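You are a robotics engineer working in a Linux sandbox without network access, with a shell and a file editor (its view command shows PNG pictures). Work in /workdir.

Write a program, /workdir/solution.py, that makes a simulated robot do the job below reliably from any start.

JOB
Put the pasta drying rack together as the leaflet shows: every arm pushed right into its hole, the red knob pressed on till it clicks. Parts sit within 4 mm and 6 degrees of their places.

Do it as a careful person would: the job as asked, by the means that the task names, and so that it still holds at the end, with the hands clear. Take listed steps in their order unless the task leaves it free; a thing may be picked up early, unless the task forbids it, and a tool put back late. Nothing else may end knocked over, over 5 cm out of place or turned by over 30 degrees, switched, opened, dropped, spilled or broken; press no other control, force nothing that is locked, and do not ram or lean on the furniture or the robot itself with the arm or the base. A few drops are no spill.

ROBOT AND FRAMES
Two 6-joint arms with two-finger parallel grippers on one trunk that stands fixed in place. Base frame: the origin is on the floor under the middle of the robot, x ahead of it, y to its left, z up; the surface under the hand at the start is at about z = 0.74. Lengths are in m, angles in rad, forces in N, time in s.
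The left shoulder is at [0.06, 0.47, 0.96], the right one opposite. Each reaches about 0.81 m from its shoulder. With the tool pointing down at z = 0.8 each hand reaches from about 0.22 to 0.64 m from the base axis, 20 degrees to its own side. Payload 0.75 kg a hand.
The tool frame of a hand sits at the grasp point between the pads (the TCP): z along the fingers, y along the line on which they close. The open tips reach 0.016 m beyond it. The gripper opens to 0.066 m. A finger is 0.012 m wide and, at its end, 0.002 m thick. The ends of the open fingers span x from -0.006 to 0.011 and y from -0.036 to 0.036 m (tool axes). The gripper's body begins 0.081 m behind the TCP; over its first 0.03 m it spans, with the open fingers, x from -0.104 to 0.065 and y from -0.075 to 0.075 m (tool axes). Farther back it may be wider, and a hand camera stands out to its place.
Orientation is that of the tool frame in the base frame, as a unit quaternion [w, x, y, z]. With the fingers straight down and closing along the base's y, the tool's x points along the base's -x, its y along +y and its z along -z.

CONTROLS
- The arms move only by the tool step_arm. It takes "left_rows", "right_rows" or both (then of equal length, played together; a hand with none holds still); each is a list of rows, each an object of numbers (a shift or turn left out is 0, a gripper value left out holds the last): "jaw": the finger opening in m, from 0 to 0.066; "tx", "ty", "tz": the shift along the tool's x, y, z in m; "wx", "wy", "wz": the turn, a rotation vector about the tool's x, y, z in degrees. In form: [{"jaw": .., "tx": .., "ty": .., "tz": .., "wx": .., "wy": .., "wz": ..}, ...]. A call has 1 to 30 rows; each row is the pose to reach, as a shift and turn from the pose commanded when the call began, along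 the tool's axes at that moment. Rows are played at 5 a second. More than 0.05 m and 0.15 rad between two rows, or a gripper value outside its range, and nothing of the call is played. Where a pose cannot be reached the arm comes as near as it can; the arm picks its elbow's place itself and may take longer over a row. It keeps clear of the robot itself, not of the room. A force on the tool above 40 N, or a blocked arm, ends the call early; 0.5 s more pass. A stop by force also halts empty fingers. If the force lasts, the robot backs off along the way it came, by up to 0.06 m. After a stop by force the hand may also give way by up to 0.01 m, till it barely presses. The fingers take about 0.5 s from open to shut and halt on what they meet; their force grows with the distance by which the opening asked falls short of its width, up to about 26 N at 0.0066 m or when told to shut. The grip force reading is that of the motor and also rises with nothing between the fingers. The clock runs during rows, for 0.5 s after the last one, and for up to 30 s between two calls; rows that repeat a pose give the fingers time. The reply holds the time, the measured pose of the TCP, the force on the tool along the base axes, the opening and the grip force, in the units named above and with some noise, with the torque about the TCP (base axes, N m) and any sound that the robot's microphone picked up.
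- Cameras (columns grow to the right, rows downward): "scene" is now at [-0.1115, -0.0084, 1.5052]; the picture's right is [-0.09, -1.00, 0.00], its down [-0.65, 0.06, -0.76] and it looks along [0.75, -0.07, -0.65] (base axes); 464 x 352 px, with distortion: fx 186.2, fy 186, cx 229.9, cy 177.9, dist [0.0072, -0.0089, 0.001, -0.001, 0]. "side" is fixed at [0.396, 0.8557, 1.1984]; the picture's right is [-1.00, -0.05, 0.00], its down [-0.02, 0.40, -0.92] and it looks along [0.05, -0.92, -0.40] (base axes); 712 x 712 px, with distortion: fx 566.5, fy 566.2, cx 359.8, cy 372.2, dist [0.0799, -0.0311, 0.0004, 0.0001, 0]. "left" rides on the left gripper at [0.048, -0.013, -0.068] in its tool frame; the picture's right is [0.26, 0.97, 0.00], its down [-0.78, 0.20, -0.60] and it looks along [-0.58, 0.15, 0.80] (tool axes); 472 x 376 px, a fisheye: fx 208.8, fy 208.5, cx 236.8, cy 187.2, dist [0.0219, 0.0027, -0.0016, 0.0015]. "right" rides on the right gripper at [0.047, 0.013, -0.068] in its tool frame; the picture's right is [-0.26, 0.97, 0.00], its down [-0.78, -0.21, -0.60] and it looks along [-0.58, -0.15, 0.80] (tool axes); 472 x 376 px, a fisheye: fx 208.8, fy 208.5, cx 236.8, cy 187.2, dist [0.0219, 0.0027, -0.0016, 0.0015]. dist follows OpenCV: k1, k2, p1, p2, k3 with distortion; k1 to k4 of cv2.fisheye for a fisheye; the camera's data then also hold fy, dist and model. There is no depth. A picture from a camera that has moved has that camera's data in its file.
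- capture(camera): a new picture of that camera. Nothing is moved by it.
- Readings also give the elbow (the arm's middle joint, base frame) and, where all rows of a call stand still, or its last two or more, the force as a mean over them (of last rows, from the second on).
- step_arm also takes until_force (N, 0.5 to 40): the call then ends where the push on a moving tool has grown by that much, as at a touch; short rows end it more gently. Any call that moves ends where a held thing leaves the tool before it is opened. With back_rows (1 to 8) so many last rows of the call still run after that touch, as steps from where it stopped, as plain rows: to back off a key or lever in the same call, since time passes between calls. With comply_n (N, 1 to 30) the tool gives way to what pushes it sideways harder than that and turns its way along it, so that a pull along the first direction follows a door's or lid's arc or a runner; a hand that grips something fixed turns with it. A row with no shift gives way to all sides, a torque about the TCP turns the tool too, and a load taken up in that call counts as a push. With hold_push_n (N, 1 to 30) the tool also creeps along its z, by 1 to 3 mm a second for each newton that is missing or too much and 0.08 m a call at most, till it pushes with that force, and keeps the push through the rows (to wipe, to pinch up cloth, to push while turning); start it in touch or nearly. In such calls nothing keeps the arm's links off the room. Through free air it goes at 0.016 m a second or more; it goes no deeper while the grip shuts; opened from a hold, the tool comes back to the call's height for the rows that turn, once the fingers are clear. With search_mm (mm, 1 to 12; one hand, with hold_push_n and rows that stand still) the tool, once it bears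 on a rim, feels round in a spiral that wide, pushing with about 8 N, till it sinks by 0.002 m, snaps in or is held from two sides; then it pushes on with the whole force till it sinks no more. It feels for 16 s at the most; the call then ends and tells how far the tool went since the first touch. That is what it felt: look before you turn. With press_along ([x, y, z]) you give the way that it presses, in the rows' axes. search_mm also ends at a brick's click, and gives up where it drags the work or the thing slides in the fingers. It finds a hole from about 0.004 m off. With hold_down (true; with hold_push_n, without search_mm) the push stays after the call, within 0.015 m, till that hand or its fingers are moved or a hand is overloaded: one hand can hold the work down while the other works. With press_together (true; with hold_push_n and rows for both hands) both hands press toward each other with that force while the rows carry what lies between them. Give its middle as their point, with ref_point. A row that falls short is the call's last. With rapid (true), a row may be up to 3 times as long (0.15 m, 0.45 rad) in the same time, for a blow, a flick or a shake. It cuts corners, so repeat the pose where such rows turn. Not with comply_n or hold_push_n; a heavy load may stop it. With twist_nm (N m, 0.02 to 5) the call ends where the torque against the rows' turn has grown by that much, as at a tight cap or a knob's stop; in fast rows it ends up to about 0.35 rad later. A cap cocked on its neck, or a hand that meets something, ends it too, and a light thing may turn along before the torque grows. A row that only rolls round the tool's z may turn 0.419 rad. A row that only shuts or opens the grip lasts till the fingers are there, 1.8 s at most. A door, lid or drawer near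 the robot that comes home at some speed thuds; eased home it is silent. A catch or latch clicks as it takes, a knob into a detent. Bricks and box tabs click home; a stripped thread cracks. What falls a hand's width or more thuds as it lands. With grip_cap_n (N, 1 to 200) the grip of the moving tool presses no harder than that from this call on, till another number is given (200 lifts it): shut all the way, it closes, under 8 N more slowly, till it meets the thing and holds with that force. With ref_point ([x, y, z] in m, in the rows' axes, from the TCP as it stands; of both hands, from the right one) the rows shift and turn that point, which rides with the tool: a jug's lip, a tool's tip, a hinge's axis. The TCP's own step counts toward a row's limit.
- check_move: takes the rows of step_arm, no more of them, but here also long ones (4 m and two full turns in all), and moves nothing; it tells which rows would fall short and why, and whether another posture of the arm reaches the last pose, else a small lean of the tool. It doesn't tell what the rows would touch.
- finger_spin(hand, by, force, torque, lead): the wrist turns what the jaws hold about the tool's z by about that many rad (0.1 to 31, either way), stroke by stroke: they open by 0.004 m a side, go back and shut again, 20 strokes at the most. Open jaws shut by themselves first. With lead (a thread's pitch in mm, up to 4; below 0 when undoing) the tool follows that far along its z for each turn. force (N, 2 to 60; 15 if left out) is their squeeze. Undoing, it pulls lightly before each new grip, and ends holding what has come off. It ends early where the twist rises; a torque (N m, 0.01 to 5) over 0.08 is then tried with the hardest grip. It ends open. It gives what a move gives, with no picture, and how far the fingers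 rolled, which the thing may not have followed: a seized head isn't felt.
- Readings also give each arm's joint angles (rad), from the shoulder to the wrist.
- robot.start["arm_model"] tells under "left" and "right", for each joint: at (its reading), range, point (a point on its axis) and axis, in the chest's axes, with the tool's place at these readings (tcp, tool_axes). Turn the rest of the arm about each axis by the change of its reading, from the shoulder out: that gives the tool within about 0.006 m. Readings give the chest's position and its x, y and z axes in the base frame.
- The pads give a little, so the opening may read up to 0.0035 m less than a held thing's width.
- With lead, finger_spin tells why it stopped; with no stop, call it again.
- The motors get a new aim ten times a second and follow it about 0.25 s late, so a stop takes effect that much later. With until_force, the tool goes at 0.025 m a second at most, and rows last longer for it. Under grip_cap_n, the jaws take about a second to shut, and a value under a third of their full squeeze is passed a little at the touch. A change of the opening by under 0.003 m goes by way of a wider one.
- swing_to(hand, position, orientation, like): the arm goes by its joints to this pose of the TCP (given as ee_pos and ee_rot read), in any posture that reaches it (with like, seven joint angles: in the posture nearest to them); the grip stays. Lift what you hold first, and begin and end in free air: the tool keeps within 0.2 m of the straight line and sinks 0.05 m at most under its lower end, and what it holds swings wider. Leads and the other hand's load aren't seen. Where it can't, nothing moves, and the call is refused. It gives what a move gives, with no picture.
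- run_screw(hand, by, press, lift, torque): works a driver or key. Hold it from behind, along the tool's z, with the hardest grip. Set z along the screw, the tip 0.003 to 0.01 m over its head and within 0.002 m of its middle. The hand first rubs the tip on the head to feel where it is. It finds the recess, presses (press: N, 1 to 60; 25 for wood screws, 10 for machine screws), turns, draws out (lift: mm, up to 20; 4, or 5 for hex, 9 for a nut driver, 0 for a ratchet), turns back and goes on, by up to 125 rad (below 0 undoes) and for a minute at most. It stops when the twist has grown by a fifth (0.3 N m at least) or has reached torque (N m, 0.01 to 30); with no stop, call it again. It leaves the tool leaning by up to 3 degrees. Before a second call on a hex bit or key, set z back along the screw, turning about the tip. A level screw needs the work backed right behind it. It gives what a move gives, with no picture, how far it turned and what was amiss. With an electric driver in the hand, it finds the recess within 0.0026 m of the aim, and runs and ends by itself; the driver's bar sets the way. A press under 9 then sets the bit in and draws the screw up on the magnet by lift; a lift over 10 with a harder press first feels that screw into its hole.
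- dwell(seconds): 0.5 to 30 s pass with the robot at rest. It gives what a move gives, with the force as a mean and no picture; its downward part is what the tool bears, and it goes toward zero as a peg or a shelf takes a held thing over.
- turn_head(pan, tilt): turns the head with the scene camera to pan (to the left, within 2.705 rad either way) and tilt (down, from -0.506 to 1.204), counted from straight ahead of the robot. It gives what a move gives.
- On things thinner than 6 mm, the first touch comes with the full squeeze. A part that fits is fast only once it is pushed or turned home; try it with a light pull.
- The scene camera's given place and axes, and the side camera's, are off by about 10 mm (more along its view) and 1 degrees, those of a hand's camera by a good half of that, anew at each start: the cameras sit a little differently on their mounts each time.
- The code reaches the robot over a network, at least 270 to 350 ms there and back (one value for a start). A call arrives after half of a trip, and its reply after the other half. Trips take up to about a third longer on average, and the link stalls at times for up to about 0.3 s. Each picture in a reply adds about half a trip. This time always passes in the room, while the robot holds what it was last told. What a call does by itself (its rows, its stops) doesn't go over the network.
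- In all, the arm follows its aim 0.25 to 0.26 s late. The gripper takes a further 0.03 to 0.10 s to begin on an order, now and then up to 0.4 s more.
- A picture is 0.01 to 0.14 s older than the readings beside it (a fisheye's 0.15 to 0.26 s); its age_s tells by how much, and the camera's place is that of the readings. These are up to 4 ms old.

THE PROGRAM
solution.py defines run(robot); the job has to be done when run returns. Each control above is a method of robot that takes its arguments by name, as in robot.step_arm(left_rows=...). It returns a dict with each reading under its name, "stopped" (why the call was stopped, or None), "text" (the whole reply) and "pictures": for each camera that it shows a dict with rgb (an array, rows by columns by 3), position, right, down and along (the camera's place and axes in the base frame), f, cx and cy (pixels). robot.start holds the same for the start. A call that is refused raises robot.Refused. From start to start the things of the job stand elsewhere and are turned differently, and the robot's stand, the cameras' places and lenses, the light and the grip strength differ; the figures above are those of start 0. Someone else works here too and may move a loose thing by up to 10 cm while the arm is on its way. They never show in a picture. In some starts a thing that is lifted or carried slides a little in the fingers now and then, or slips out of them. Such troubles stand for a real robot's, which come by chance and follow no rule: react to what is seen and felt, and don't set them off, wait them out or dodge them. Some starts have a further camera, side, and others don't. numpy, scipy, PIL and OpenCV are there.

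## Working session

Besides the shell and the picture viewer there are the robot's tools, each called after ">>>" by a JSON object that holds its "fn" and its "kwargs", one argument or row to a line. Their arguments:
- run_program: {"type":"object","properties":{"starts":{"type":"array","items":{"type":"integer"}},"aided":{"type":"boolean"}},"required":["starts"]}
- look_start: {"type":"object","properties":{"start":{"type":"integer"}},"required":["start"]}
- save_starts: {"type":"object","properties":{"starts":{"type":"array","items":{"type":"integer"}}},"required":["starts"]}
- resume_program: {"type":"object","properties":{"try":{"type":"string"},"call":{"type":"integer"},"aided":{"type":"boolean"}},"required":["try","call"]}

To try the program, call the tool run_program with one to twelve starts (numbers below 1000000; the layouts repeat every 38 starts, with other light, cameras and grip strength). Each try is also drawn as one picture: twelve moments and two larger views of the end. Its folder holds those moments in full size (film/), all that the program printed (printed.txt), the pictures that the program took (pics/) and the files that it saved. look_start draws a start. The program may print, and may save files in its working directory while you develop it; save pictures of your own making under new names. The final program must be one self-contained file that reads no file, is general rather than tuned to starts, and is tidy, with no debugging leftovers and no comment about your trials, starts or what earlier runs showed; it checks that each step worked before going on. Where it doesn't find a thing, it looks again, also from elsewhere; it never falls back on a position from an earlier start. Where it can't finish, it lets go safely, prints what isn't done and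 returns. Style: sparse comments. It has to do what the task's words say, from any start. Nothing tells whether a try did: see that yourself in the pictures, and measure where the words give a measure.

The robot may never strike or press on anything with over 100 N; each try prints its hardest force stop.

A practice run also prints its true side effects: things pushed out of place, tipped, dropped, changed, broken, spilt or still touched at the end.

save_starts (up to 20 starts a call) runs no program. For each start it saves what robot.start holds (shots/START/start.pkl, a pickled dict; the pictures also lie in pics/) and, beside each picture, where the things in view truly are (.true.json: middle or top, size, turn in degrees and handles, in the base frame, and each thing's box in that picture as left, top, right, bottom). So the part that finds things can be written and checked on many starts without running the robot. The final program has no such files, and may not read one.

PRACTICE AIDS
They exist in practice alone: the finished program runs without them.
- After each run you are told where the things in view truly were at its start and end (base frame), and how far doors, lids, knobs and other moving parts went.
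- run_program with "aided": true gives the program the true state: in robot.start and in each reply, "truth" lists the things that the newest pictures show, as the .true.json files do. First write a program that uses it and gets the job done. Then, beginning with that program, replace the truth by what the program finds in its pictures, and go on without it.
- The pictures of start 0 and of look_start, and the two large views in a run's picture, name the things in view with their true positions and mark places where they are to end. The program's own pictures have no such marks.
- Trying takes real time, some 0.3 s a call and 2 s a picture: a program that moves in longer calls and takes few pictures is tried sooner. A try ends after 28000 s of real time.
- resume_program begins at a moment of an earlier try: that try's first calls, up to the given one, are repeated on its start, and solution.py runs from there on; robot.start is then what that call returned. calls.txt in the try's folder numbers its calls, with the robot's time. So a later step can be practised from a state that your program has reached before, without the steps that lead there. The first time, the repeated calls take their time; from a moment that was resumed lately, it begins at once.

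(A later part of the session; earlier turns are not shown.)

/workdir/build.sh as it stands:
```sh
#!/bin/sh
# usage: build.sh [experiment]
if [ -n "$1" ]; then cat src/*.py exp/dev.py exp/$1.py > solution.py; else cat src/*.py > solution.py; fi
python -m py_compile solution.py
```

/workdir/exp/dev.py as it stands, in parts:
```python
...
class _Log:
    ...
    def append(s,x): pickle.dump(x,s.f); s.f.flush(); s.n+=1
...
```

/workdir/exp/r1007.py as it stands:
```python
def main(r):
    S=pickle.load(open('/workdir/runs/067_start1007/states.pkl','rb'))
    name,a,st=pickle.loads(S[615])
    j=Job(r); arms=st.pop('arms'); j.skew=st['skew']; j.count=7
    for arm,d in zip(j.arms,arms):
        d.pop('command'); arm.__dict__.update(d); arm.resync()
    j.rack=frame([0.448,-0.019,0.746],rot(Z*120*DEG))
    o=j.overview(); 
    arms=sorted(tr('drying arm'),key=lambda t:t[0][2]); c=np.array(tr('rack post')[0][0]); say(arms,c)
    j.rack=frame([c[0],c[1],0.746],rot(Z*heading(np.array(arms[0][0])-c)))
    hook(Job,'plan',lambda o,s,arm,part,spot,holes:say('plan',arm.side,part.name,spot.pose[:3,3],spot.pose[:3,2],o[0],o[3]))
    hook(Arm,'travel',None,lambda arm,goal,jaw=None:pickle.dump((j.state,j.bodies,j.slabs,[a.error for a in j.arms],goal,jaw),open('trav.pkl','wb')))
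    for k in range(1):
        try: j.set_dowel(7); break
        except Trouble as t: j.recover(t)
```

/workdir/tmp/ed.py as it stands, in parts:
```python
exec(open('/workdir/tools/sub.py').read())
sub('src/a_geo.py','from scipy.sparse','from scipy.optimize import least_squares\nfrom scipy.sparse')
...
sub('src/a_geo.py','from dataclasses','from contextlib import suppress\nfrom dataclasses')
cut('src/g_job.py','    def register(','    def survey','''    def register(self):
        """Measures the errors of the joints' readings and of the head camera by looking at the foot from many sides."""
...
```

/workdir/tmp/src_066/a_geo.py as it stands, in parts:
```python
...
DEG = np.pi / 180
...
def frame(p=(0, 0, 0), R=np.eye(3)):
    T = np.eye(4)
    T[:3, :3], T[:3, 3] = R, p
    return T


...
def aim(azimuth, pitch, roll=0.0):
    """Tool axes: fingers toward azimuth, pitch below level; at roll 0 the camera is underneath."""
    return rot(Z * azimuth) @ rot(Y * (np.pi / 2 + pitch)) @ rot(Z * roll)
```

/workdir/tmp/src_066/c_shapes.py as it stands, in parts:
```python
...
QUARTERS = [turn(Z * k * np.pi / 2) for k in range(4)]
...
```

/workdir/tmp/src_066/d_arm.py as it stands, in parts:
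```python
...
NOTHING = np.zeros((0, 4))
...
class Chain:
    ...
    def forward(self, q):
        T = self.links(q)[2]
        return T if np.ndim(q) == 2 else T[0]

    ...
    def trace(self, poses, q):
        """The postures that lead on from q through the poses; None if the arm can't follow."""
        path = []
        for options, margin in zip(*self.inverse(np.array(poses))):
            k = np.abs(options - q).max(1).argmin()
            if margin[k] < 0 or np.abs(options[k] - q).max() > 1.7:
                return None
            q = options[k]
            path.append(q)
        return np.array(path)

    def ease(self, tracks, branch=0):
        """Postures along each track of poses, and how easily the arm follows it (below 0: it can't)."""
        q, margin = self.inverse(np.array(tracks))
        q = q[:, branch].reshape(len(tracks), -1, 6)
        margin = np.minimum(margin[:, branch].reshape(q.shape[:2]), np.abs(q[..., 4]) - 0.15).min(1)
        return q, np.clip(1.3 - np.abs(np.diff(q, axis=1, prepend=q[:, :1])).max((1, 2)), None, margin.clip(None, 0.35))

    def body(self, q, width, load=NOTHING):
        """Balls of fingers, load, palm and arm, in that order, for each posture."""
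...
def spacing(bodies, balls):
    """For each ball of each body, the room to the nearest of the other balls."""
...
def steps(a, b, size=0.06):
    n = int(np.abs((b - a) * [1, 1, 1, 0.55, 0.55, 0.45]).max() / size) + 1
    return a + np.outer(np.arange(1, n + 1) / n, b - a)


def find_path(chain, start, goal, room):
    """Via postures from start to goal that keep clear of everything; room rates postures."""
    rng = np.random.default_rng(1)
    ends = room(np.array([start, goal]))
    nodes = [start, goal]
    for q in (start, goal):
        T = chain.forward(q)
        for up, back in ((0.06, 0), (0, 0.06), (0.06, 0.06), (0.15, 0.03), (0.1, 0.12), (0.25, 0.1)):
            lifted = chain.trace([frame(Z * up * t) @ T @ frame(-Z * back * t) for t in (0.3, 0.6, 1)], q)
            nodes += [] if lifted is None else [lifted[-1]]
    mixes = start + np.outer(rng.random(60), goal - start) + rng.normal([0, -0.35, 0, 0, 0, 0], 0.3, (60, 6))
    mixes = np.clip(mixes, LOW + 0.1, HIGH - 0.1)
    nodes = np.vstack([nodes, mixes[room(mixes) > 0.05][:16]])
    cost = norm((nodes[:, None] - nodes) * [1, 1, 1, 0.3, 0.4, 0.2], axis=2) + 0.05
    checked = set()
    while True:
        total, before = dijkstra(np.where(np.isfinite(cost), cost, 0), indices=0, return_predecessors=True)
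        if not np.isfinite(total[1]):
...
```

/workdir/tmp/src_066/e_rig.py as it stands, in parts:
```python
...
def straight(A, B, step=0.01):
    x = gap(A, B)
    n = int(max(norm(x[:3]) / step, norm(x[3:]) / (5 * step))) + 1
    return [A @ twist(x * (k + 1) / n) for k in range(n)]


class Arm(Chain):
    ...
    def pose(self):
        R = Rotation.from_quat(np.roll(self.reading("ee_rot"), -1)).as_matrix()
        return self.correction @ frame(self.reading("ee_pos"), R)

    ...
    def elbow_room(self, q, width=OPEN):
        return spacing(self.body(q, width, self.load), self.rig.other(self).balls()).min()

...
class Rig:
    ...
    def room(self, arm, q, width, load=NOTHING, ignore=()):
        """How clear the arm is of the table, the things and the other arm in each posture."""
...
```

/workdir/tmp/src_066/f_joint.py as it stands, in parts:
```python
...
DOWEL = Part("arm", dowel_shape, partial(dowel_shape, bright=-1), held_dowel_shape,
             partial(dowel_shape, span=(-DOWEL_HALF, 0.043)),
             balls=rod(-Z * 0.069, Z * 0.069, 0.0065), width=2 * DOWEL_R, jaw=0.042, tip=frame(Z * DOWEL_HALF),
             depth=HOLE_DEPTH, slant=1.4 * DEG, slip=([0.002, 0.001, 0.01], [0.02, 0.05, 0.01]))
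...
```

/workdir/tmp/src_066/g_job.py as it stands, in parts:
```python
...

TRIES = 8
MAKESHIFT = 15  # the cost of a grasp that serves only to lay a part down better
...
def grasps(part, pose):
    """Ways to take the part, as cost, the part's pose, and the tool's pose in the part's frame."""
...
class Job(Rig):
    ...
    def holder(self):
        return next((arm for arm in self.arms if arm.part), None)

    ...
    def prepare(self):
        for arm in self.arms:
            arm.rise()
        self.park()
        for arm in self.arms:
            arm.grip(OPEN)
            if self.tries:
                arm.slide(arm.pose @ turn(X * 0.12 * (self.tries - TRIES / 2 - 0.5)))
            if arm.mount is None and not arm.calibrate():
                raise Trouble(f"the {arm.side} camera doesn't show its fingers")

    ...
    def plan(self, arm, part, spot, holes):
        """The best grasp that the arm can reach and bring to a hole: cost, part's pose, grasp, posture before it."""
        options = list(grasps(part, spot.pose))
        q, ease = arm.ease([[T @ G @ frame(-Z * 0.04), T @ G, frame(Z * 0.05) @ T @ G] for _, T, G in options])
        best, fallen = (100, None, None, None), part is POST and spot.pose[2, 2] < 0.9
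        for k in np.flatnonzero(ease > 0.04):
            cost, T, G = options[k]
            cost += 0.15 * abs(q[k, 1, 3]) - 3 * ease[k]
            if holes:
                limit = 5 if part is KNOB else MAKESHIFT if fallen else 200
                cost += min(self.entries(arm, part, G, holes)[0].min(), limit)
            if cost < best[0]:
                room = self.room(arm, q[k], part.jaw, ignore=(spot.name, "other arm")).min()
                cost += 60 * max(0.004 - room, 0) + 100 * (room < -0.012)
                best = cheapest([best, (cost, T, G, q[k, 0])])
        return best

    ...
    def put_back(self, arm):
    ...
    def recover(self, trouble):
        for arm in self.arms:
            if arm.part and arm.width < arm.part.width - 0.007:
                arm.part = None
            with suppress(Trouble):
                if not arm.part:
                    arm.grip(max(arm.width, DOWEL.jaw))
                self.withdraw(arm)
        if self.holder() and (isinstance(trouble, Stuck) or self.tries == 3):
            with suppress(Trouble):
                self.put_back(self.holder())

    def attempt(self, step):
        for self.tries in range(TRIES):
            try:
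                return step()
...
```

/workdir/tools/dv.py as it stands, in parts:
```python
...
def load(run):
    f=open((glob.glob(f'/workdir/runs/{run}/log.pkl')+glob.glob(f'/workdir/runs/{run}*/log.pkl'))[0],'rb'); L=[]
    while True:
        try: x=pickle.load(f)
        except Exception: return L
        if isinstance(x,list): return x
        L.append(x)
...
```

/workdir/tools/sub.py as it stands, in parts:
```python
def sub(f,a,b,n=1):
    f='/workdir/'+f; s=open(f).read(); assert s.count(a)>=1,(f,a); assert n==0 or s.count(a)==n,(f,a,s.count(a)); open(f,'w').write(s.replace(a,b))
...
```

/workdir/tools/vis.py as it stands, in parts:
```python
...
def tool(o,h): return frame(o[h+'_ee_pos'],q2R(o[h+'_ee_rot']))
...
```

```bash
cd /workdir && cat > tmp/r4.py <<'EOF'
exec(open('/workdir/tools/dv.py').read())
state,bodies,slabs,errs,goal,jaw=pickle.load(open('/workdir/runs/069_start1007/trav.pkl','rb'))
class R: start=state
j=Job(R); j.bodies,j.slabs=bodies,slabs
for a,e in zip(j.arms,errs): a.error=e
arm=j.right; w=max(arm.width,jaw)
print(arm.q,goal,arm.pose[:3,3],arm.forward(goal)[:3,3],w)
P=steps(arm.q,goal,0.025); P=np.vstack([arm.q,P])
print(j.room(arm,P,w))
B=arm.body(P,w)
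for n,b in bodies.items(): print(n,spacing(B,b).min(1)[[0,len(P)//2,-1]],b[:,:3].mean(0))
print(slabs)
print(arm.elbow_room(goal,w), find_path(arm,arm.q,goal,lambda q:j.room(arm,q,w)))
EOF
python3 tmp/r4.py; sed -n 150,160p src/d_arm.py
```

```text
[ 0.7959  0.7629  1.0414 -0.4279  1.7807 -0.7676] [ 0.7351  0.8389  1.2465 -0.4279  1.5199 -0.6751] [ 0.44   -0.1977  0.9031] [ 0.4448 -0.2338  0.805 ] 0.042
[ 0.0197  0.023   0.0158  0.0075  0.0009 -0.0037 -0.0042 -0.0007  0.0046  0.0123]
rails 0 [0.3436 0.3372 0.3418] [0.3545 0.312  0.761 ]
rails 1 [0.1202 0.0691 0.0405] [ 0.3628 -0.2478  0.761 ]
rack [ 0.0197 -0.0037  0.0123] [0.4616 0.0093 0.8969]
arm 0 [0.1139 0.0613 0.0237] [ 0.4443 -0.2478  0.7703]
knob 0 [0.168  0.1274 0.1064] [ 0.6003 -0.2838  0.76  ]
[(array([[ 0.9781, -0.2079,  0.    ,  0.4603],
       [ 0.2079,  0.9781,  0.    , -0.0078],
       [ 0.    ,  0.    ,  1.    ,  0.766 ],
       [ 0.    ,  0.    ,  0.    ,  1.    ]]), (0.08, 0.08)), (array([[1.   , 0.   , 0.   , 0.408],
       [0.   , 1.   , 0.   , 0.312],
       [0.   , 0.   , 1.   , 0.752],
       [0.   , 0.   , 0.   , 1.   ]]), (0.155, 0.095)), (array([[ 1.    ,  0.    ,  0.    ,  0.4163],
       [ 0.    ,  1.    ,  0.    , -0.2478],
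       [ 0.    ,  0.    ,  1.    ,  0.752 ],
       [ 0.    ,  0.    ,  0.    ,  1.    ]]), (0.155, 0.095))]
0.5192908906936645 None
            away = norm(tips[:, None] - chain.forward(nodes[:2])[:, :3, 3], axis=2)
            needed = np.minimum((ends - 0.004 + 0.1 * away).min(1), 0.015)
            wanted = np.minimum((ends + 0.4 * away).min(1), 0.05)
            cost[a, b] += np.inf if (free < needed).any() else 12 * np.maximum(wanted - free, 0).sum()
            checked.add((a, b))
```

```bash
cd /workdir && cat tools/sub.py && python3 - <<'EOF'
exec(open('tools/sub.py').read())
sub('src/d_arm.py','''def find_path(chain, start, goal, room):
''','''# Ways out of a tight place: a shift, and how far back along the tool.
DETOURS = [(Z * up, back) for up, back in ((0.06, 0), (0, 0.06), (0.06, 0.06), (0.15, 0.03), (0.1, 0.12), (0.25, 0.1))]
SIDESTEPS = [(Q[:3, 0] * 0.05 + Z * up, 0) for Q in QUARTERS for up in (0, 0.12)]


def find_path(chain, start, goal, room, detours=DETOURS):
''')
sub('src/d_arm.py','''        for up, back in ((0.06, 0), (0, 0.06), (0.06, 0.06), (0.15, 0.03), (0.1, 0.12), (0.25, 0.1)):
            lifted = chain.trace([frame(Z * up * t) @ T @ frame(-Z * back * t) for t in (0.3, 0.6, 1)], q)
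''','''        for shift, back in detours:
            lifted = chain.trace([frame(shift * t) @ T @ frame(-Z * back * t) for t in (0.3, 0.6, 1)], q)
''')
sub('src/d_arm.py','''            return None
        route = [1]''','''            return find_path(chain, start, goal, room, DETOURS + SIDESTEPS) if detours is DETOURS else None
        route = [1]''')
EOF
cat >> tmp/r4.py <<'EOF'
import time; t=time.time()
r=find_path(arm,arm.q,goal,lambda q:j.room(arm,q,w)); print(time.time()-t, arm.forward(r)[:,:3,3])
for a,b in zip(r,r[1:]): print(j.room(arm,steps(a,b,0.025),w))
for k,(c,T,G) in enumerate(grasps(DOWEL,frame([0.4444,-0.248,0.7707],aim(-np.pi/2-0.036,0)))):
    look=frame(Z*0.05)@T@G@frame(-Z*0.1); pre=T@G@frame(-Z*0.04)
    q,e=arm.ease([[look]+straight(look,pre,0.03)+[T@G,frame(Z*0.05)@T@G]])
    if e[0]>0.04: print(k,round(c,2),e,spacing(arm.body(q[0],w),bodies['rack']).min(1))
EOF
python3 tmp/r4.py | tail -24
```

```text
def sub(f,a,b,n=1):
    f='/workdir/'+f; s=open(f).read(); assert s.count(a)>=1,(f,a); assert n==0 or s.count(a)==n,(f,a,s.count(a)); open(f,'w').write(s.replace(a,b))
def cut(f,a,b,new):
    f='/workdir/'+f; s=open(f).read(); i=s.index(a); j=len(s) if b is None else s.index(b,i+1); open(f,'w').write(s[:i]+new+s[j:])
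 [ 0.3948 -0.2338  0.925 ]
 [ 0.3948 -0.2338  0.805 ]
 [ 0.4448 -0.2338  0.805 ]]
[0.0224 0.0254 0.0284 0.0316 0.035  0.0385 0.0421 0.0458 0.0494 0.053  0.0564 0.059  0.0611 0.0634]
[0.0557 0.0502 0.0473 0.0441 0.0362 0.0317 0.0313 0.0261]
[0.0224 0.0194 0.0171 0.0158 0.0155 0.0163 0.018  0.016  0.0123]
0 0.0 [0.1389] [-0.0002 -0.0131 -0.007  -0.      0.0022  0.004   0.0203]
1 0.1 [0.2832] [ 0.0204  0.0133 -0.0022 -0.0026  0.0116  0.02    0.0085]
2 0.2 [0.35] [0.0461 0.0428 0.0221 0.0064 0.0046 0.026  0.0098]
3 0.25 [0.0935] [-0.0079 -0.0151 -0.0094 -0.0068 -0.0007  0.0013  0.0176]
4 0.35 [0.2402] [ 0.0104  0.0115 -0.0046 -0.0059  0.0097  0.0137  0.0057]
5 0.45 [0.35] [0.0362 0.0417 0.0199 0.0039 0.0015 0.0236 0.0065]
6 0.25 [0.1839] [ 0.0011 -0.0103 -0.004   0.0083  0.0053  0.0068  0.0223]
7 0.35 [0.3258] [0.0303 0.0148 0.0006 0.0003 0.0138 0.025  0.0117]
8 0.45 [0.35] [0.0561 0.0443 0.0237 0.0094 0.0073 0.0281 0.0126]
9 0.0 [0.35] [0.1593 0.1501 0.1444 0.1424 0.138  0.111  0.105 ]
10 0.1 [0.35] [0.1474 0.1388 0.1345 0.1283 0.1169 0.0943 0.0986]
11 0.2 [0.35] [0.1345 0.1267 0.119  0.1083 0.0951 0.0779 0.0832]
12 0.25 [0.35] [0.1692 0.1599 0.154  0.1518 0.1478 0.1207 0.1146]
13 0.35 [0.35] [0.1573 0.1487 0.1441 0.1381 0.1265 0.1038 0.1082]
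14 0.45 [0.35] [0.1443 0.1366 0.1289 0.1173 0.1045 0.0873 0.0922]
15 0.25 [0.35] [0.1494 0.1402 0.135  0.1326 0.1283 0.1015 0.0955]
16 0.35 [0.35] [0.1376 0.129  0.1249 0.1184 0.1073 0.0848 0.0888]
17 0.45 [0.35] [0.1247 0.1169 0.1091 0.0995 0.0857 0.0687 0.0744]
```

```bash
cd /workdir && cat > tmp/r5.py <<'EOF'
exec(open('/workdir/tools/dv.py').read())
import collections
for run in sorted(glob.glob('/workdir/runs/066_*')):
    out=[]
    for f in sorted(glob.glob(run+'/pics/*.json'),key=lambda f:int(f.split('/')[-1].split('_')[0])):
        side=f.split('_')[-1][:-5]
        if side not in('left','right') or int(f.split('/')[-1].split('_')[0])<110: continue
        d=json.load(open(f)); R=np.c_[d['right'],d['down'],d['along']]
        s=1 if side=='left' else -1
        M=np.c_[[0.26*s,0.97,0],[-0.78,0.2*s,-0.6],[-0.58,0.15*s,0.8]]
        Rt=R@np.linalg.inv(M); p=np.array(d['position'])-Rt@[0.048,-0.013*s,-0.068]
        if 0.77<p[2]<0.795 and abs(Rt[1,2])>0.3 and Rt[2,2]<-0.6: out.append(side[0]+('in' if Rt[1,2]*s<0 else 'OUT')+'%.0f'%(np.arcsin(-Rt[2,2])/DEG))
    print(run[-4:],' '.join(out))
EOF
python3 tmp/r5.py
```

```text
1001 lOUT47 lOUT47 rOUT44 lin45 rOUT44 rOUT45 lOUT57 rOUT54 lOUT48 lOUT48 rin56
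1002 rin45 lOUT47 lOUT47 rOUT54 lOUT47 lOUT47 rOUT65 lOUT56 rin65 lin45
1003 lOUT45 lOUT46 rOUT44 lOUT45 rOUT53 lOUT54 rOUT54 lOUT45 rOUT44 rOUT44
1004 rin45 lin44 rOUT44 lOUT46 lOUT46 rOUT54 lOUT55 lOUT46 lOUT46 rin55 rin45
1005 rOUT45 rOUT45 lOUT43 rOUT44 rOUT44 lOUT53 rOUT54 lOUT53 rin57 lOUT44 rin47
1006 lOUT43 rin42 lOUT44 rin42 lOUT43 rOUT55 lOUT43 rin43
1007 rOUT45 lOUT49 lOUT50 lOUT49 lOUT49 rOUT44 lOUT49 rOUT45 lOUT58 lOUT49 lOUT50 lin54
1008 rOUT43 lin47 lin48 rOUT43 lOUT54 rOUT42 lin57 rOUT53 lOUT53
1009 rin41 lOUT43 rin41 lOUT54 rin51 lin43 rin52 lin64
1010 lOUT45 rOUT46 rOUT46 lOUT45 rOUT45 rOUT46 lOUT45 rin54 lOUT55 rin53
1011 rOUT43 lOUT45 rin40 lOUT63 rOUT55 lOUT64 rOUT55 lOUT55 rOUT48
1012 lOUT45 rOUT45 rOUT45 rOUT45 lOUT46 rOUT56 rOUT47
```

```bash
cd /workdir && python3 - <<'EOF'
exec(open('tools/sub.py').read())
f='src/g_job.py'
sub(f,'''        for k in np.flatnonzero(ease > 0.04):
            cost, T, G = options[k]
            cost += 0.15 * abs(q[k, 1, 3]) - 3 * ease[k]
''','''        variety = np.random.default_rng(self.tries).random(len(options)) * 0.4 * (self.tries > 1)
        for k in np.flatnonzero(ease > 0.04):
            cost, T, G = options[k]
            cost += 0.15 * abs(q[k, 1, 3]) - 3 * ease[k] + variety[k]
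''')
sub(f,'''                cost += 60 * max(0.004 - room, 0) + 100 * (room < -0.012)
''','''                off_rack = spacing(arm.body(q[k], part.jaw), self.bodies.get("rack", NOTHING)).min()
                cost += 60 * max(0.004 - room, 0) + 100 * (room < -0.012) + 10 * max(0.04 - off_rack, 0)
''')
sub(f,'TRIES = 8','TRIES = 10')
sub(f,'(self.tries - TRIES / 2 - 0.5)','(self.tries - 4.5)')
sub(f,'''                self.put_back(self.holder())

    def attempt''','''                self.put_back(self.holder())
        if self.tries == 4:
            self.tried.clear()

    def attempt''')
EOF
sed -i 's/for k in range(1):/for k in range(2):/' exp/r1007.py; ./build.sh r1007
```

```text
(no output)
```

>>> {"fn": "resume_program", "kwargs": {
  "try": "066_start1007",
  "call": 693,
  "aided": true
}}

```text
start 1007: the program ran to its end; ended at 1141 s after 53 calls; force stops 0; side effects: none; picture: runs/070_start1007/film.png
truly, at the start (base frame, m): rack foot middle [0.369, 0.049, 0.753], turned -135.0 degrees; rack post middle [0.612, 0.345, 0.862], turned -55.0 degrees; drying arm middle [0.292, 0.307, 0.77], turned -90.0 degrees; drying arm middle [0.299, -0.244, 0.77], turned -92.0 degrees; drying arm middle [0.34, 0.307, 0.77], turned -90.0 degrees; drying arm middle [0.347, -0.246, 0.77], turned -92.0 degrees; drying arm middle [0.388, 0.307, 0.77], turned -90.0 degrees; drying arm middle [0.395, -0.247, 0.77], turned -92.0 degrees; drying arm middle [0.436, 0.306, 0.77], turned -90.0 degrees; drying arm middle [0.443, -0.249, 0.77], turned -92.0 degrees; top knob middle [0.6, -0.281, 0.761], turned 13.0 degrees; drying board middle [0.419, 0.307, 0.756], turned -90.0 degrees; drying board middle [0.423, -0.249, 0.754], turned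 -92.0 degrees
truly, at the end (base frame, m): rack foot middle [0.457, 0.002, 0.753], turned 15.0 degrees; rack post middle [0.457, 0.002, 0.867], turned 15.0 degrees; drying arm middle [0.514, -0.033, 0.93], turned -32.0 degrees; drying arm middle [0.521, 0.019, 0.848], turned -165.0 degrees; drying arm middle [0.441, 0.066, 0.947], turned 104.0 degrees; drying arm middle [0.475, -0.062, 0.881], turned 105.0 degrees; drying arm middle [0.399, 0.033, 0.865], turned 152.0 degrees; drying arm middle [0.393, -0.016, 0.914], turned 15.0 degrees; drying arm middle [0.491, 0.06, 0.897], turned 60.0 degrees; drying arm middle [0.425, -0.056, 0.964], turned -119.0 degrees; top knob middle [0.6, -0.281, 0.761], turned 13.0 degrees; drying board middle [0.424, -0.248, 0.754], turned -92.0 degrees; drying board middle [0.419, 0.307, 0.756], turned -90.0 degrees; pasta rack leaflet middle [0.795, 0.04, 0.873], turned -84.0 degrees
```

```bash
cd /workdir && ./build.sh full && df -h . | tail -1; cat tools/sm.py
```

```text
/dev/vda        252G  6.2G   75G   8% /
import sys,glob,re
pat=re.compile(sys.argv[2] if len(sys.argv)>2 else 'TROUBLE|NOTE|REFUSED|END|Error|MOVED top')
w=int(sys.argv[3]) if len(sys.argv)>3 else 200
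for d in sorted(glob.glob(f'/workdir/runs/{sys.argv[1]}*'),key=lambda s:int(s.split('start')[-1])):
    print('==',d.split('/')[-1])
    for l in open(d+'/dev.txt'):
        if pat.search(l): print(re.sub(r' +',' ',l.rstrip().replace('[([','').replace(', 0)]','').replace('array','').replace('(the readings are from after the stop); the commanded pose is now the measured one',''))[:w])
```

>>> {"fn": "run_program", "kwargs": {
  "starts": [1013,1014,1015,1016,1017,1018,1019,1020,1021,1022,1023,1024],
  "aided": true
}}

```text
start 1013: the program ran to its end; ended at 264 s after 163 calls; force stops 1, the hardest at 40 N; side effects: none; picture: runs/071_start1013/film.png
truly, at the start (base frame, m): rack foot middle [0.589, 0.064, 0.753], turned -166.0 degrees; rack post middle [0.309, 0.078, 0.862], turned 120.0 degrees; drying arm middle [0.358, 0.276, 0.77], turned -88.0 degrees; drying arm middle [0.338, -0.298, 0.77], turned -96.0 degrees; drying arm middle [0.406, 0.278, 0.77], turned -88.0 degrees; drying arm middle [0.386, -0.303, 0.77], turned -96.0 degrees; drying arm middle [0.454, 0.279, 0.77], turned -88.0 degrees; drying arm middle [0.434, -0.307, 0.77], turned -96.0 degrees; drying arm middle [0.502, 0.281, 0.77], turned -88.0 degrees; drying arm middle [0.481, -0.312, 0.77], turned -96.0 degrees; top knob middle [0.707, -0.278, 0.758], turned -84.0 degrees; drying board middle [0.484, 0.28, 0.756], turned -88.0 degrees; drying board middle [0.461, -0.31, 0.754], turned -96.0 degrees
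truly, at the end (base frame, m): rack foot middle [0.612, -0.008, 0.753], turned -166.0 degrees; rack post middle [0.612, -0.008, 0.867], turned 104.0 degrees; drying arm middle [0.358, 0.276, 0.77], turned -88.0 degrees; drying arm middle [0.338, -0.298, 0.77], turned -96.0 degrees; drying arm middle [0.406, 0.278, 0.77], turned -88.0 degrees; drying arm middle [0.386, -0.303, 0.77], turned -96.0 degrees; drying arm middle [0.454, 0.279, 0.77], turned -88.0 degrees; drying arm middle [0.434, -0.307, 0.77], turned -96.0 degrees; drying arm middle [0.502, 0.281, 0.77], turned -88.0 degrees; drying arm middle [0.481, -0.312, 0.77], turned -96.0 degrees; top knob middle [0.707, -0.278, 0.758], turned -84.0 degrees; drying board middle [0.461, -0.31, 0.754], turned -96.0 degrees; drying board middle [0.484, 0.28, 0.756], turned -88.0 degrees
Stopped because the rack is out of reach. Not done: fitting arm 1, fitting arm 2, fitting arm 3, fitting arm 4, fitting arm 5, fitting arm 6, fitting arm 7, fitting arm 8, pressing on the knob.

start 1014: the program ran to its end; ended at 1148 s after 718 calls; force stops 0; side effects: none; picture: runs/071_start1014/film.png
truly, at the start (base frame, m): rack foot middle [0.479, 0.072, 0.753], turned -61.0 degrees; rack post middle [0.306, 0.171, 0.862], turned 121.0 degrees; drying arm middle [0.338, 0.326, 0.77], turned -93.0 degrees; drying arm middle [0.325, -0.238, 0.77], turned -92.0 degrees; drying arm middle [0.386, 0.324, 0.77], turned -93.0 degrees; drying arm middle [0.373, -0.24, 0.77], turned -92.0 degrees; drying arm middle [0.434, 0.321, 0.77], turned -93.0 degrees; drying arm middle [0.421, -0.242, 0.77], turned -92.0 degrees; drying arm middle [0.482, 0.319, 0.77], turned -93.0 degrees; drying arm middle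 [0.469, -0.244, 0.77], turned -92.0 degrees; top knob middle [0.621, -0.19, 0.761], turned 121.0 degrees; drying board middle [0.464, 0.32, 0.756], turned -93.0 degrees; drying board middle [0.449, -0.243, 0.754], turned -92.0 degrees
truly, at the end (base frame, m): rack foot middle [0.454, -0.005, 0.753], turned -166.0 degrees; rack post middle [0.454, -0.005, 0.867], turned 14.0 degrees; drying arm middle [0.39, -0.021, 0.914], turned -167.0 degrees; drying arm middle [0.397, 0.028, 0.865], turned -31.0 degrees; drying arm middle [0.44, 0.059, 0.947], turned 103.0 degrees; drying arm middle [0.512, -0.039, 0.931], turned 150.0 degrees; drying arm middle [0.519, 0.011, 0.848], turned 14.0 degrees; drying arm middle [0.487, 0.053, 0.898], turned -119.0 degrees; drying arm middle [0.469, -0.07, 0.881], turned 103.0 degrees; drying arm middle [0.421, -0.062, 0.964], turned -121.0 degrees; top knob middle [0.454, -0.005, 1.0], turned 120.0 degrees; drying board middle [0.463, 0.32, 0.756], turned -93.0 degrees; drying board middle [0.451, -0.243, 0.754], turned -92.0 degrees
The rack is put together.

start 1015: the program ran to its end; ended at 1105 s after 709 calls; force stops 0; side effects: none; picture: runs/071_start1015/film.png
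truly, at the start (base frame, m): rack foot middle [0.479, 0.056, 0.753], turned -96.0 degrees; rack post middle [0.661, 0.163, 0.862], turned 86.0 degrees; drying arm middle [0.312, 0.261, 0.77], turned -82.0 degrees; drying arm middle [0.327, -0.294, 0.77], turned -97.0 degrees; drying arm middle [0.36, 0.267, 0.77], turned -82.0 degrees; drying arm middle [0.374, -0.3, 0.77], turned -97.0 degrees; drying arm middle [0.407, 0.273, 0.77], turned -82.0 degrees; drying arm middle [0.422, -0.306, 0.77], turned -97.0 degrees; drying arm middle [0.455, 0.28, 0.77], turned -82.0 degrees; drying arm middle [0.469, -0.312, 0.77], turned -97.0 degrees; top knob middle [0.595, -0.385, 0.773], turned 179.0 degrees; drying board middle [0.437, 0.277, 0.756], turned -82.0 degrees; drying board middle [0.449, -0.31, 0.754], turned -97.0 degrees
truly, at the end (base frame, m): rack foot middle [0.456, -0.007, 0.753], turned -165.0 degrees; rack post middle [0.456, -0.006, 0.867], turned 15.0 degrees; drying arm middle [0.52, 0.009, 0.848], turned 13.0 degrees; drying arm middle [0.398, 0.026, 0.865], turned -29.0 degrees; drying arm middle [0.472, -0.071, 0.881], turned -76.0 degrees; drying arm middle [0.489, 0.051, 0.898], turned -120.0 degrees; drying arm middle [0.44, 0.058, 0.947], turned 104.0 degrees; drying arm middle [0.423, -0.064, 0.964], turned -120.0 degrees; drying arm middle [0.392, -0.023, 0.914], turned 15.0 degrees; drying arm middle [0.514, -0.039, 0.931], turned -29.0 degrees; top knob middle [0.456, -0.006, 1.0], turned 158.0 degrees; drying board middle [0.45, -0.31, 0.754], turned -97.0 degrees; drying board middle [0.437, 0.277, 0.756], turned -82.0 degrees
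The rack is put together.

start 1016: the program ran to its end; ended at 1155 s after 735 calls; force stops 0; side effects: none; picture: runs/071_start1016/film.png
truly, at the start (base frame, m): rack foot middle [0.53, -0.039, 0.753], turned 92.0 degrees; rack post middle [0.456, 0.124, 0.862], turned -46.0 degrees; drying arm middle [0.28, 0.271, 0.77], turned -89.0 degrees; drying arm middle [0.301, -0.32, 0.77], turned -90.0 degrees; drying arm middle [0.328, 0.272, 0.77], turned -89.0 degrees; drying arm middle [0.349, -0.32, 0.77], turned -90.0 degrees; drying arm middle [0.376, 0.272, 0.77], turned -89.0 degrees; drying arm middle [0.397, -0.32, 0.77], turned -90.0 degrees; drying arm middle [0.424, 0.273, 0.77], turned -89.0 degrees; drying arm middle [0.445, -0.32, 0.77], turned -90.0 degrees; top knob middle [0.555, -0.375, 0.773], turned 158.0 degrees; drying board middle [0.407, 0.273, 0.756], turned -89.0 degrees; drying board middle [0.425, -0.32, 0.754], turned -90.0 degrees
truly, at the end (base frame, m): rack foot middle [0.451, -0.006, 0.753], turned 54.0 degrees; rack post middle [0.451, -0.005, 0.867], turned -126.0 degrees; drying arm middle [0.461, -0.071, 0.898], turned -81.0 degrees; drying arm middle [0.413, -0.06, 0.848], turned 55.0 degrees; drying arm middle [0.385, -0.015, 0.931], turned -172.0 degrees; drying arm middle [0.397, 0.033, 0.881], turned -35.0 degrees; drying arm middle [0.442, 0.06, 0.964], turned 97.0 degrees; drying arm middle [0.491, 0.047, 0.914], turned -128.0 degrees; drying arm middle [0.516, 0.004, 0.865], turned 8.0 degrees; drying arm middle [0.504, -0.045, 0.947], turned -37.0 degrees; top knob middle [0.451, -0.005, 1.0], turned 121.0 degrees; drying board middle [0.427, -0.32, 0.754], turned -90.0 degrees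; drying board middle [0.406, 0.273, 0.756], turned -89.0 degrees
The rack is put together.

start 1017: the program ran to its end; ended at 1013 s after 697 calls; force stops 0; side effects: none; picture: runs/071_start1017/film.png
truly, at the start (base frame, m): rack foot middle [0.399, -0.036, 0.753], turned 67.0 degrees; rack post middle [0.273, 0.133, 0.862], turned -137.0 degrees; drying arm middle [0.308, 0.274, 0.77], turned -89.0 degrees; drying arm middle [0.301, -0.32, 0.77], turned -90.0 degrees; drying arm middle [0.356, 0.275, 0.77], turned -89.0 degrees; drying arm middle [0.349, -0.32, 0.77], turned -90.0 degrees; drying arm middle [0.404, 0.276, 0.77], turned -89.0 degrees; drying arm middle [0.397, -0.32, 0.77], turned -90.0 degrees; drying arm middle [0.452, 0.277, 0.77], turned -89.0 degrees; drying arm middle [0.445, -0.32, 0.77], turned -90.0 degrees; top knob middle [0.554, -0.26, 0.773], turned -56.0 degrees; drying board middle [0.434, 0.277, 0.756], turned -89.0 degrees; drying board middle [0.425, -0.32, 0.754], turned -90.0 degrees
truly, at the end (base frame, m): rack foot middle [0.46, 0.01, 0.753], turned 56.0 degrees; rack post middle [0.46, 0.01, 0.867], turned -124.0 degrees; drying arm middle [0.472, -0.055, 0.898], turned -79.0 degrees; drying arm middle [0.424, -0.046, 0.848], turned 57.0 degrees; drying arm middle [0.394, -0.001, 0.931], turned -170.0 degrees; drying arm middle [0.405, 0.047, 0.881], turned -35.0 degrees; drying arm middle [0.525, 0.021, 0.865], turned 9.0 degrees; drying arm middle [0.498, 0.065, 0.914], turned -125.0 degrees; drying arm middle [0.448, 0.075, 0.964], turned 100.0 degrees; drying arm middle [0.514, -0.028, 0.947], turned -35.0 degrees; top knob middle [0.46, 0.01, 1.0], turned -92.0 degrees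; drying board middle [0.426, -0.32, 0.754], turned -90.0 degrees; drying board middle [0.433, 0.277, 0.756], turned -89.0 degrees
The rack is put together.

start 1018: the program ran to its end; ended at 1131 s after 724 calls; force stops 0; side effects: none; picture: runs/071_start1018/film.png
truly, at the start (base frame, m): rack foot middle [0.433, 0.023, 0.753], turned -39.0 degrees; rack post middle [0.514, 0.197, 0.862], turned 94.0 degrees; drying arm middle [0.349, 0.33, 0.77], turned -90.0 degrees; drying arm middle [0.375, -0.248, 0.77], turned -97.0 degrees; drying arm middle [0.397, 0.33, 0.77], turned -90.0 degrees; drying arm middle [0.423, -0.253, 0.77], turned -97.0 degrees; drying arm middle [0.445, 0.33, 0.77], turned -90.0 degrees; drying arm middle [0.471, -0.259, 0.77], turned -97.0 degrees; drying arm middle [0.493, 0.33, 0.77], turned -90.0 degrees; drying arm middle [0.518, -0.264, 0.77], turned -97.0 degrees; top knob middle [0.623, -0.289, 0.773], turned 30.0 degrees; drying board middle [0.475, 0.33, 0.756], turned -90.0 degrees; drying board middle [0.499, -0.262, 0.754], turned -97.0 degrees
truly, at the end (base frame, m): rack foot middle [0.471, -0.001, 0.753], turned -162.0 degrees; rack post middle [0.471, -0.001, 0.867], turned 18.0 degrees; drying arm middle [0.534, 0.021, 0.848], turned 19.0 degrees; drying arm middle [0.41, 0.027, 0.865], turned -25.0 degrees; drying arm middle [0.407, -0.02, 0.914], turned -163.0 degrees; drying arm middle [0.499, 0.059, 0.898], turned -115.0 degrees; drying arm middle [0.491, -0.064, 0.881], turned -72.0 degrees; drying arm middle [0.441, -0.06, 0.964], turned -116.0 degrees; drying arm middle [0.451, 0.062, 0.947], turned 108.0 degrees; drying arm middle [0.531, -0.029, 0.931], turned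 -25.0 degrees; top knob middle [0.471, -0.001, 1.0], turned 17.0 degrees; drying board middle [0.474, 0.33, 0.756], turned -90.0 degrees
The rack is put together.

start 1019: the program ran to its end; ended at 1201 s after 757 calls; force stops 0; side effects: none; picture: runs/071_start1019/film.png
truly, at the start (base frame, m): rack foot middle [0.359, 0.084, 0.753], turned 66.0 degrees; rack post middle [0.541, 0.228, 0.862], turned 101.0 degrees; drying arm middle [0.296, 0.365, 0.77], turned -86.0 degrees; drying arm middle [0.277, -0.209, 0.77], turned -93.0 degrees; drying arm middle [0.344, 0.368, 0.77], turned -86.0 degrees; drying arm middle [0.325, -0.212, 0.77], turned -93.0 degrees; drying arm middle [0.392, 0.371, 0.77], turned -86.0 degrees; drying arm middle [0.373, -0.214, 0.77], turned -93.0 degrees; drying arm middle [0.44, 0.375, 0.77], turned -86.0 degrees; drying arm middle [0.421, -0.217, 0.77], turned -93.0 degrees; top knob middle [0.545, -0.197, 0.773], turned -114.0 degrees; drying board middle [0.401, -0.216, 0.754], turned -93.0 degrees; drying board middle [0.422, 0.373, 0.756], turned -86.0 degrees
truly, at the end (base frame, m): rack foot middle [0.47, 0.016, 0.753], turned 13.0 degrees; rack post middle [0.47, 0.017, 0.867], turned 12.0 degrees; drying arm middle [0.405, 0.004, 0.914], turned -170.0 degrees; drying arm middle [0.413, 0.051, 0.865], turned -32.0 degrees; drying arm middle [0.458, 0.082, 0.947], turned 101.0 degrees; drying arm middle [0.435, -0.04, 0.964], turned 58.0 degrees; drying arm middle [0.482, -0.049, 0.881], turned -79.0 degrees; drying arm middle [0.525, -0.02, 0.931], turned -34.0 degrees; drying arm middle [0.535, 0.029, 0.848], turned 11.0 degrees; drying arm middle [0.504, 0.073, 0.898], turned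 59.0 degrees; top knob middle [0.47, 0.017, 1.0], turned -149.0 degrees; drying board middle [0.422, 0.373, 0.756], turned -86.0 degrees; drying board middle [0.403, -0.216, 0.754], turned -93.0 degrees
The rack is put together.

start 1020: the program ran to its end; ended at 1124 s after 758 calls; force stops 0; side effects: none; picture: runs/071_start1020/film.png
truly, at the start (base frame, m): rack foot middle [0.411, -0.027, 0.753], turned 94.0 degrees; rack post middle [0.446, 0.202, 0.862], turned 54.0 degrees; drying arm middle [0.299, 0.33, 0.77], turned -90.0 degrees; drying arm middle [0.301, -0.27, 0.77], turned -90.0 degrees; drying arm middle [0.347, 0.33, 0.77], turned -90.0 degrees; drying arm middle [0.349, -0.27, 0.77], turned -90.0 degrees; drying arm middle [0.395, 0.33, 0.77], turned -90.0 degrees; drying arm middle [0.397, -0.27, 0.77], turned -90.0 degrees; drying arm middle [0.443, 0.33, 0.77], turned -90.0 degrees; drying arm middle [0.445, -0.27, 0.77], turned -90.0 degrees; top knob middle [0.554, -0.338, 0.773], turned 177.0 degrees; drying board middle [0.425, 0.33, 0.756], turned -90.0 degrees; drying board middle [0.425, -0.27, 0.754], turned -90.0 degrees
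truly, at the end (base frame, m): rack foot middle [0.454, -0.003, 0.753], turned 16.0 degrees; rack post middle [0.454, -0.003, 0.867], turned 16.0 degrees; drying arm middle [0.472, -0.067, 0.881], turned -75.0 degrees; drying arm middle [0.396, 0.028, 0.865], turned -28.0 degrees; drying arm middle [0.391, -0.021, 0.914], turned -164.0 degrees; drying arm middle [0.485, 0.056, 0.898], turned 62.0 degrees; drying arm middle [0.436, 0.06, 0.947], turned 106.0 degrees; drying arm middle [0.513, -0.033, 0.931], turned 153.0 degrees; drying arm middle [0.519, 0.014, 0.848], turned 14.0 degrees; drying arm middle [0.423, -0.061, 0.964], turned -119.0 degrees; top knob middle [0.454, -0.003, 1.0], turned -4.0 degrees; drying board middle [0.423, 0.33, 0.756], turned -90.0 degrees; drying board middle [0.426, -0.27, 0.754], turned -90.0 degrees
The rack is put together.

start 1021: the program ran to its end; ended at 1048 s after 693 calls; force stops 0; side effects: none; picture: runs/071_start1021/film.png
truly, at the start (base frame, m): rack foot middle [0.534, -0.107, 0.753], turned -36.0 degrees; rack post middle [0.645, 0.06, 0.862], turned -87.0 degrees; drying arm middle [0.324, 0.199, 0.77], turned -83.0 degrees; drying arm middle [0.341, -0.362, 0.77], turned -90.0 degrees; drying arm middle [0.372, 0.205, 0.77], turned -83.0 degrees; drying arm middle [0.389, -0.362, 0.77], turned -90.0 degrees; drying arm middle [0.419, 0.211, 0.77], turned -83.0 degrees; drying arm middle [0.437, -0.361, 0.77], turned -90.0 degrees; drying arm middle [0.467, 0.217, 0.77], turned -83.0 degrees; drying arm middle [0.485, -0.361, 0.77], turned -90.0 degrees; top knob middle [0.614, -0.296, 0.773], turned -18.0 degrees; drying board middle [0.449, 0.215, 0.756], turned -83.0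 degrees; drying board middle [0.465, -0.361, 0.754], turned -90.0 degrees
truly, at the end (base frame, m): rack foot middle [0.477, -0.011, 0.753], turned -28.0 degrees; rack post middle [0.477, -0.011, 0.867], turned -118.0 degrees; drying arm middle [0.541, 0.007, 0.865], turned 16.0 degrees; drying arm middle [0.447, -0.07, 0.848], turned 63.0 degrees; drying arm middle [0.46, 0.053, 0.964], turned -75.0 degrees; drying arm middle [0.508, 0.048, 0.914], turned -118.0 degrees; drying arm middle [0.412, -0.029, 0.93], turned 15.0 degrees; drying arm middle [0.536, -0.041, 0.947], turned 153.0 degrees; drying arm middle [0.495, -0.075, 0.898], turned 105.0 degrees; drying arm middle [0.419, 0.022, 0.881], turned -30.0 degrees; top knob middle [0.477, -0.011, 1.0], turned 56.0 degrees; drying board middle [0.465, -0.361, 0.754], turned -90.0 degrees
The rack is put together.

start 1022: the program ran to its end; ended at 1406 s after 905 calls; force stops 0; side effects: none; picture: runs/071_start1022/film.png
truly, at the start (base frame, m): rack foot middle [0.547, 0.029, 0.753], turned 177.0 degrees; rack post middle [0.325, 0.338, 0.862], turned 131.0 degrees; drying arm middle [0.399, 0.28, 0.77], turned -90.0 degrees; drying arm middle [0.397, -0.26, 0.77], turned -111.0 degrees; drying arm middle [0.447, 0.28, 0.77], turned -90.0 degrees; drying arm middle [0.442, -0.277, 0.77], turned -111.0 degrees; drying arm middle [0.495, 0.28, 0.77], turned -90.0 degrees; drying arm middle [0.487, -0.294, 0.77], turned -111.0 degrees; drying arm middle [0.543, 0.28, 0.77], turned -90.0 degrees; drying arm middle [0.531, -0.311, 0.77], turned -111.0 degrees; top knob middle [0.597, -0.406, 0.773], turned 172.0 degrees; drying board middle [0.513, -0.304, 0.754],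 turned -111.0 degrees; drying board middle [0.525, 0.28, 0.756], turned -90.0 degrees
truly, at the end (base frame, m): rack foot middle [0.47, -0.002, 0.753], turned 108.0 degrees; rack post middle [0.469, -0.002, 0.867], turned 18.0 degrees; drying arm middle [0.533, 0.018, 0.848], turned 17.0 degrees; drying arm middle [0.499, 0.057, 0.898], turned -117.0 degrees; drying arm middle [0.489, -0.065, 0.881], turned -73.0 degrees; drying arm middle [0.44, -0.061, 0.964], turned -117.0 degrees; drying arm middle [0.45, 0.061, 0.947], turned -73.0 degrees; drying arm middle [0.528, -0.032, 0.931], turned -27.0 degrees; drying arm middle [0.406, -0.021, 0.914], turned 17.0 degrees; drying arm middle [0.41, 0.028, 0.865], turned 153.0 degrees; top knob middle [0.469, -0.002, 1.0], turned 75.0 degrees; drying board middle [0.514, -0.304, 0.754], turned -111.0 degrees
The rack is put together.

start 1023: the program ran to its end; ended at 1039 s after 686 calls; force stops 0; side effects: none; picture: runs/071_start1023/film.png
truly, at the start (base frame, m): rack foot middle [0.468, -0.082, 0.753], turned -112.0 degrees; rack post middle [0.285, 0.245, 0.862], turned -53.0 degrees; drying arm middle [0.362, 0.211, 0.77], turned -86.0 degrees; drying arm middle [0.376, -0.353, 0.77], turned -92.0 degrees; drying arm middle [0.41, 0.214, 0.77], turned -86.0 degrees; drying arm middle [0.424, -0.355, 0.77], turned -92.0 degrees; drying arm middle [0.458, 0.217, 0.77], turned -86.0 degrees; drying arm middle [0.472, -0.357, 0.77], turned -92.0 degrees; drying arm middle [0.506, 0.22, 0.77], turned -86.0 degrees; drying arm middle [0.52, -0.359, 0.77], turned -92.0 degrees; top knob middle [0.675, -0.311, 0.761], turned 167.0 degrees; drying board middle [0.488, 0.219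, 0.756], turned -86.0 degrees
truly, at the end (base frame, m): rack foot middle [0.45, -0.014, 0.753], turned -126.0 degrees; rack post middle [0.451, -0.014, 0.867], turned -126.0 degrees; drying arm middle [0.516, -0.004, 0.865], turned 9.0 degrees; drying arm middle [0.413, -0.068, 0.848], turned 55.0 degrees; drying arm middle [0.442, 0.052, 0.964], turned -83.0 degrees; drying arm middle [0.396, 0.024, 0.881], turned -34.0 degrees; drying arm middle [0.385, -0.022, 0.931], turned 7.0 degrees; drying arm middle [0.505, -0.051, 0.947], turned 145.0 degrees; drying arm middle [0.46, -0.079, 0.898], turned 98.0 degrees; drying arm middle [0.489, 0.04, 0.914], turned 54.0 degrees; top knob middle [0.451, -0.014, 1.0], turned -154.0 degrees; drying board middle [0.502, -0.358, 0.754], turned -92.0 degrees
The rack is put together.

start 1024: the program ran to its end; ended at 1110 s after 684 calls; force stops 0; side effects: none; picture: runs/071_start1024/film.png
truly, at the start (base frame, m): rack foot middle [0.463, 0.039, 0.753], turned 64.0 degrees; rack post middle [0.514, 0.187, 0.862], turned -2.0 degrees; drying arm middle [0.299, 0.38, 0.77], turned -90.0 degrees; drying arm middle [0.333, -0.184, 0.77], turned -96.0 degrees; drying arm middle [0.347, 0.38, 0.77], turned -90.0 degrees; drying arm middle [0.381, -0.189, 0.77], turned -96.0 degrees; drying arm middle [0.395, 0.38, 0.77], turned -90.0 degrees; drying arm middle [0.429, -0.194, 0.77], turned -96.0 degrees; drying arm middle [0.443, 0.38, 0.77], turned -90.0 degrees; drying arm middle [0.476, -0.199, 0.77], turned -96.0 degrees; top knob middle [0.603, -0.258, 0.773], turned 158.0 degrees; drying board middle [0.425, 0.38, 0.756], turned -90.0 degrees; drying board middle [0.456, -0.197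, 0.754], turned -96.0 degrees
truly, at the end (base frame, m): rack foot middle [0.452, 0.017, 0.753], turned 46.0 degrees; rack post middle [0.452, 0.017, 0.867], turned -134.0 degrees; drying arm middle [0.518, 0.016, 0.865], turned -1.0 degrees; drying arm middle [0.406, -0.031, 0.848], turned 47.0 degrees; drying arm middle [0.385, 0.018, 0.931], turned 179.0 degrees; drying arm middle [0.499, -0.029, 0.947], turned -44.0 degrees; drying arm middle [0.452, 0.083, 0.964], turned 90.0 degrees; drying arm middle [0.498, 0.064, 0.914], turned 45.0 degrees; drying arm middle [0.451, -0.049, 0.898], turned -90.0 degrees; drying arm middle [0.403, 0.062, 0.881], turned 137.0 degrees; top knob middle [0.452, 0.017, 1.0], turned 141.0 degrees; drying board middle [0.425, 0.38, 0.756], turned -90.0 degrees
The rack is put together.
```

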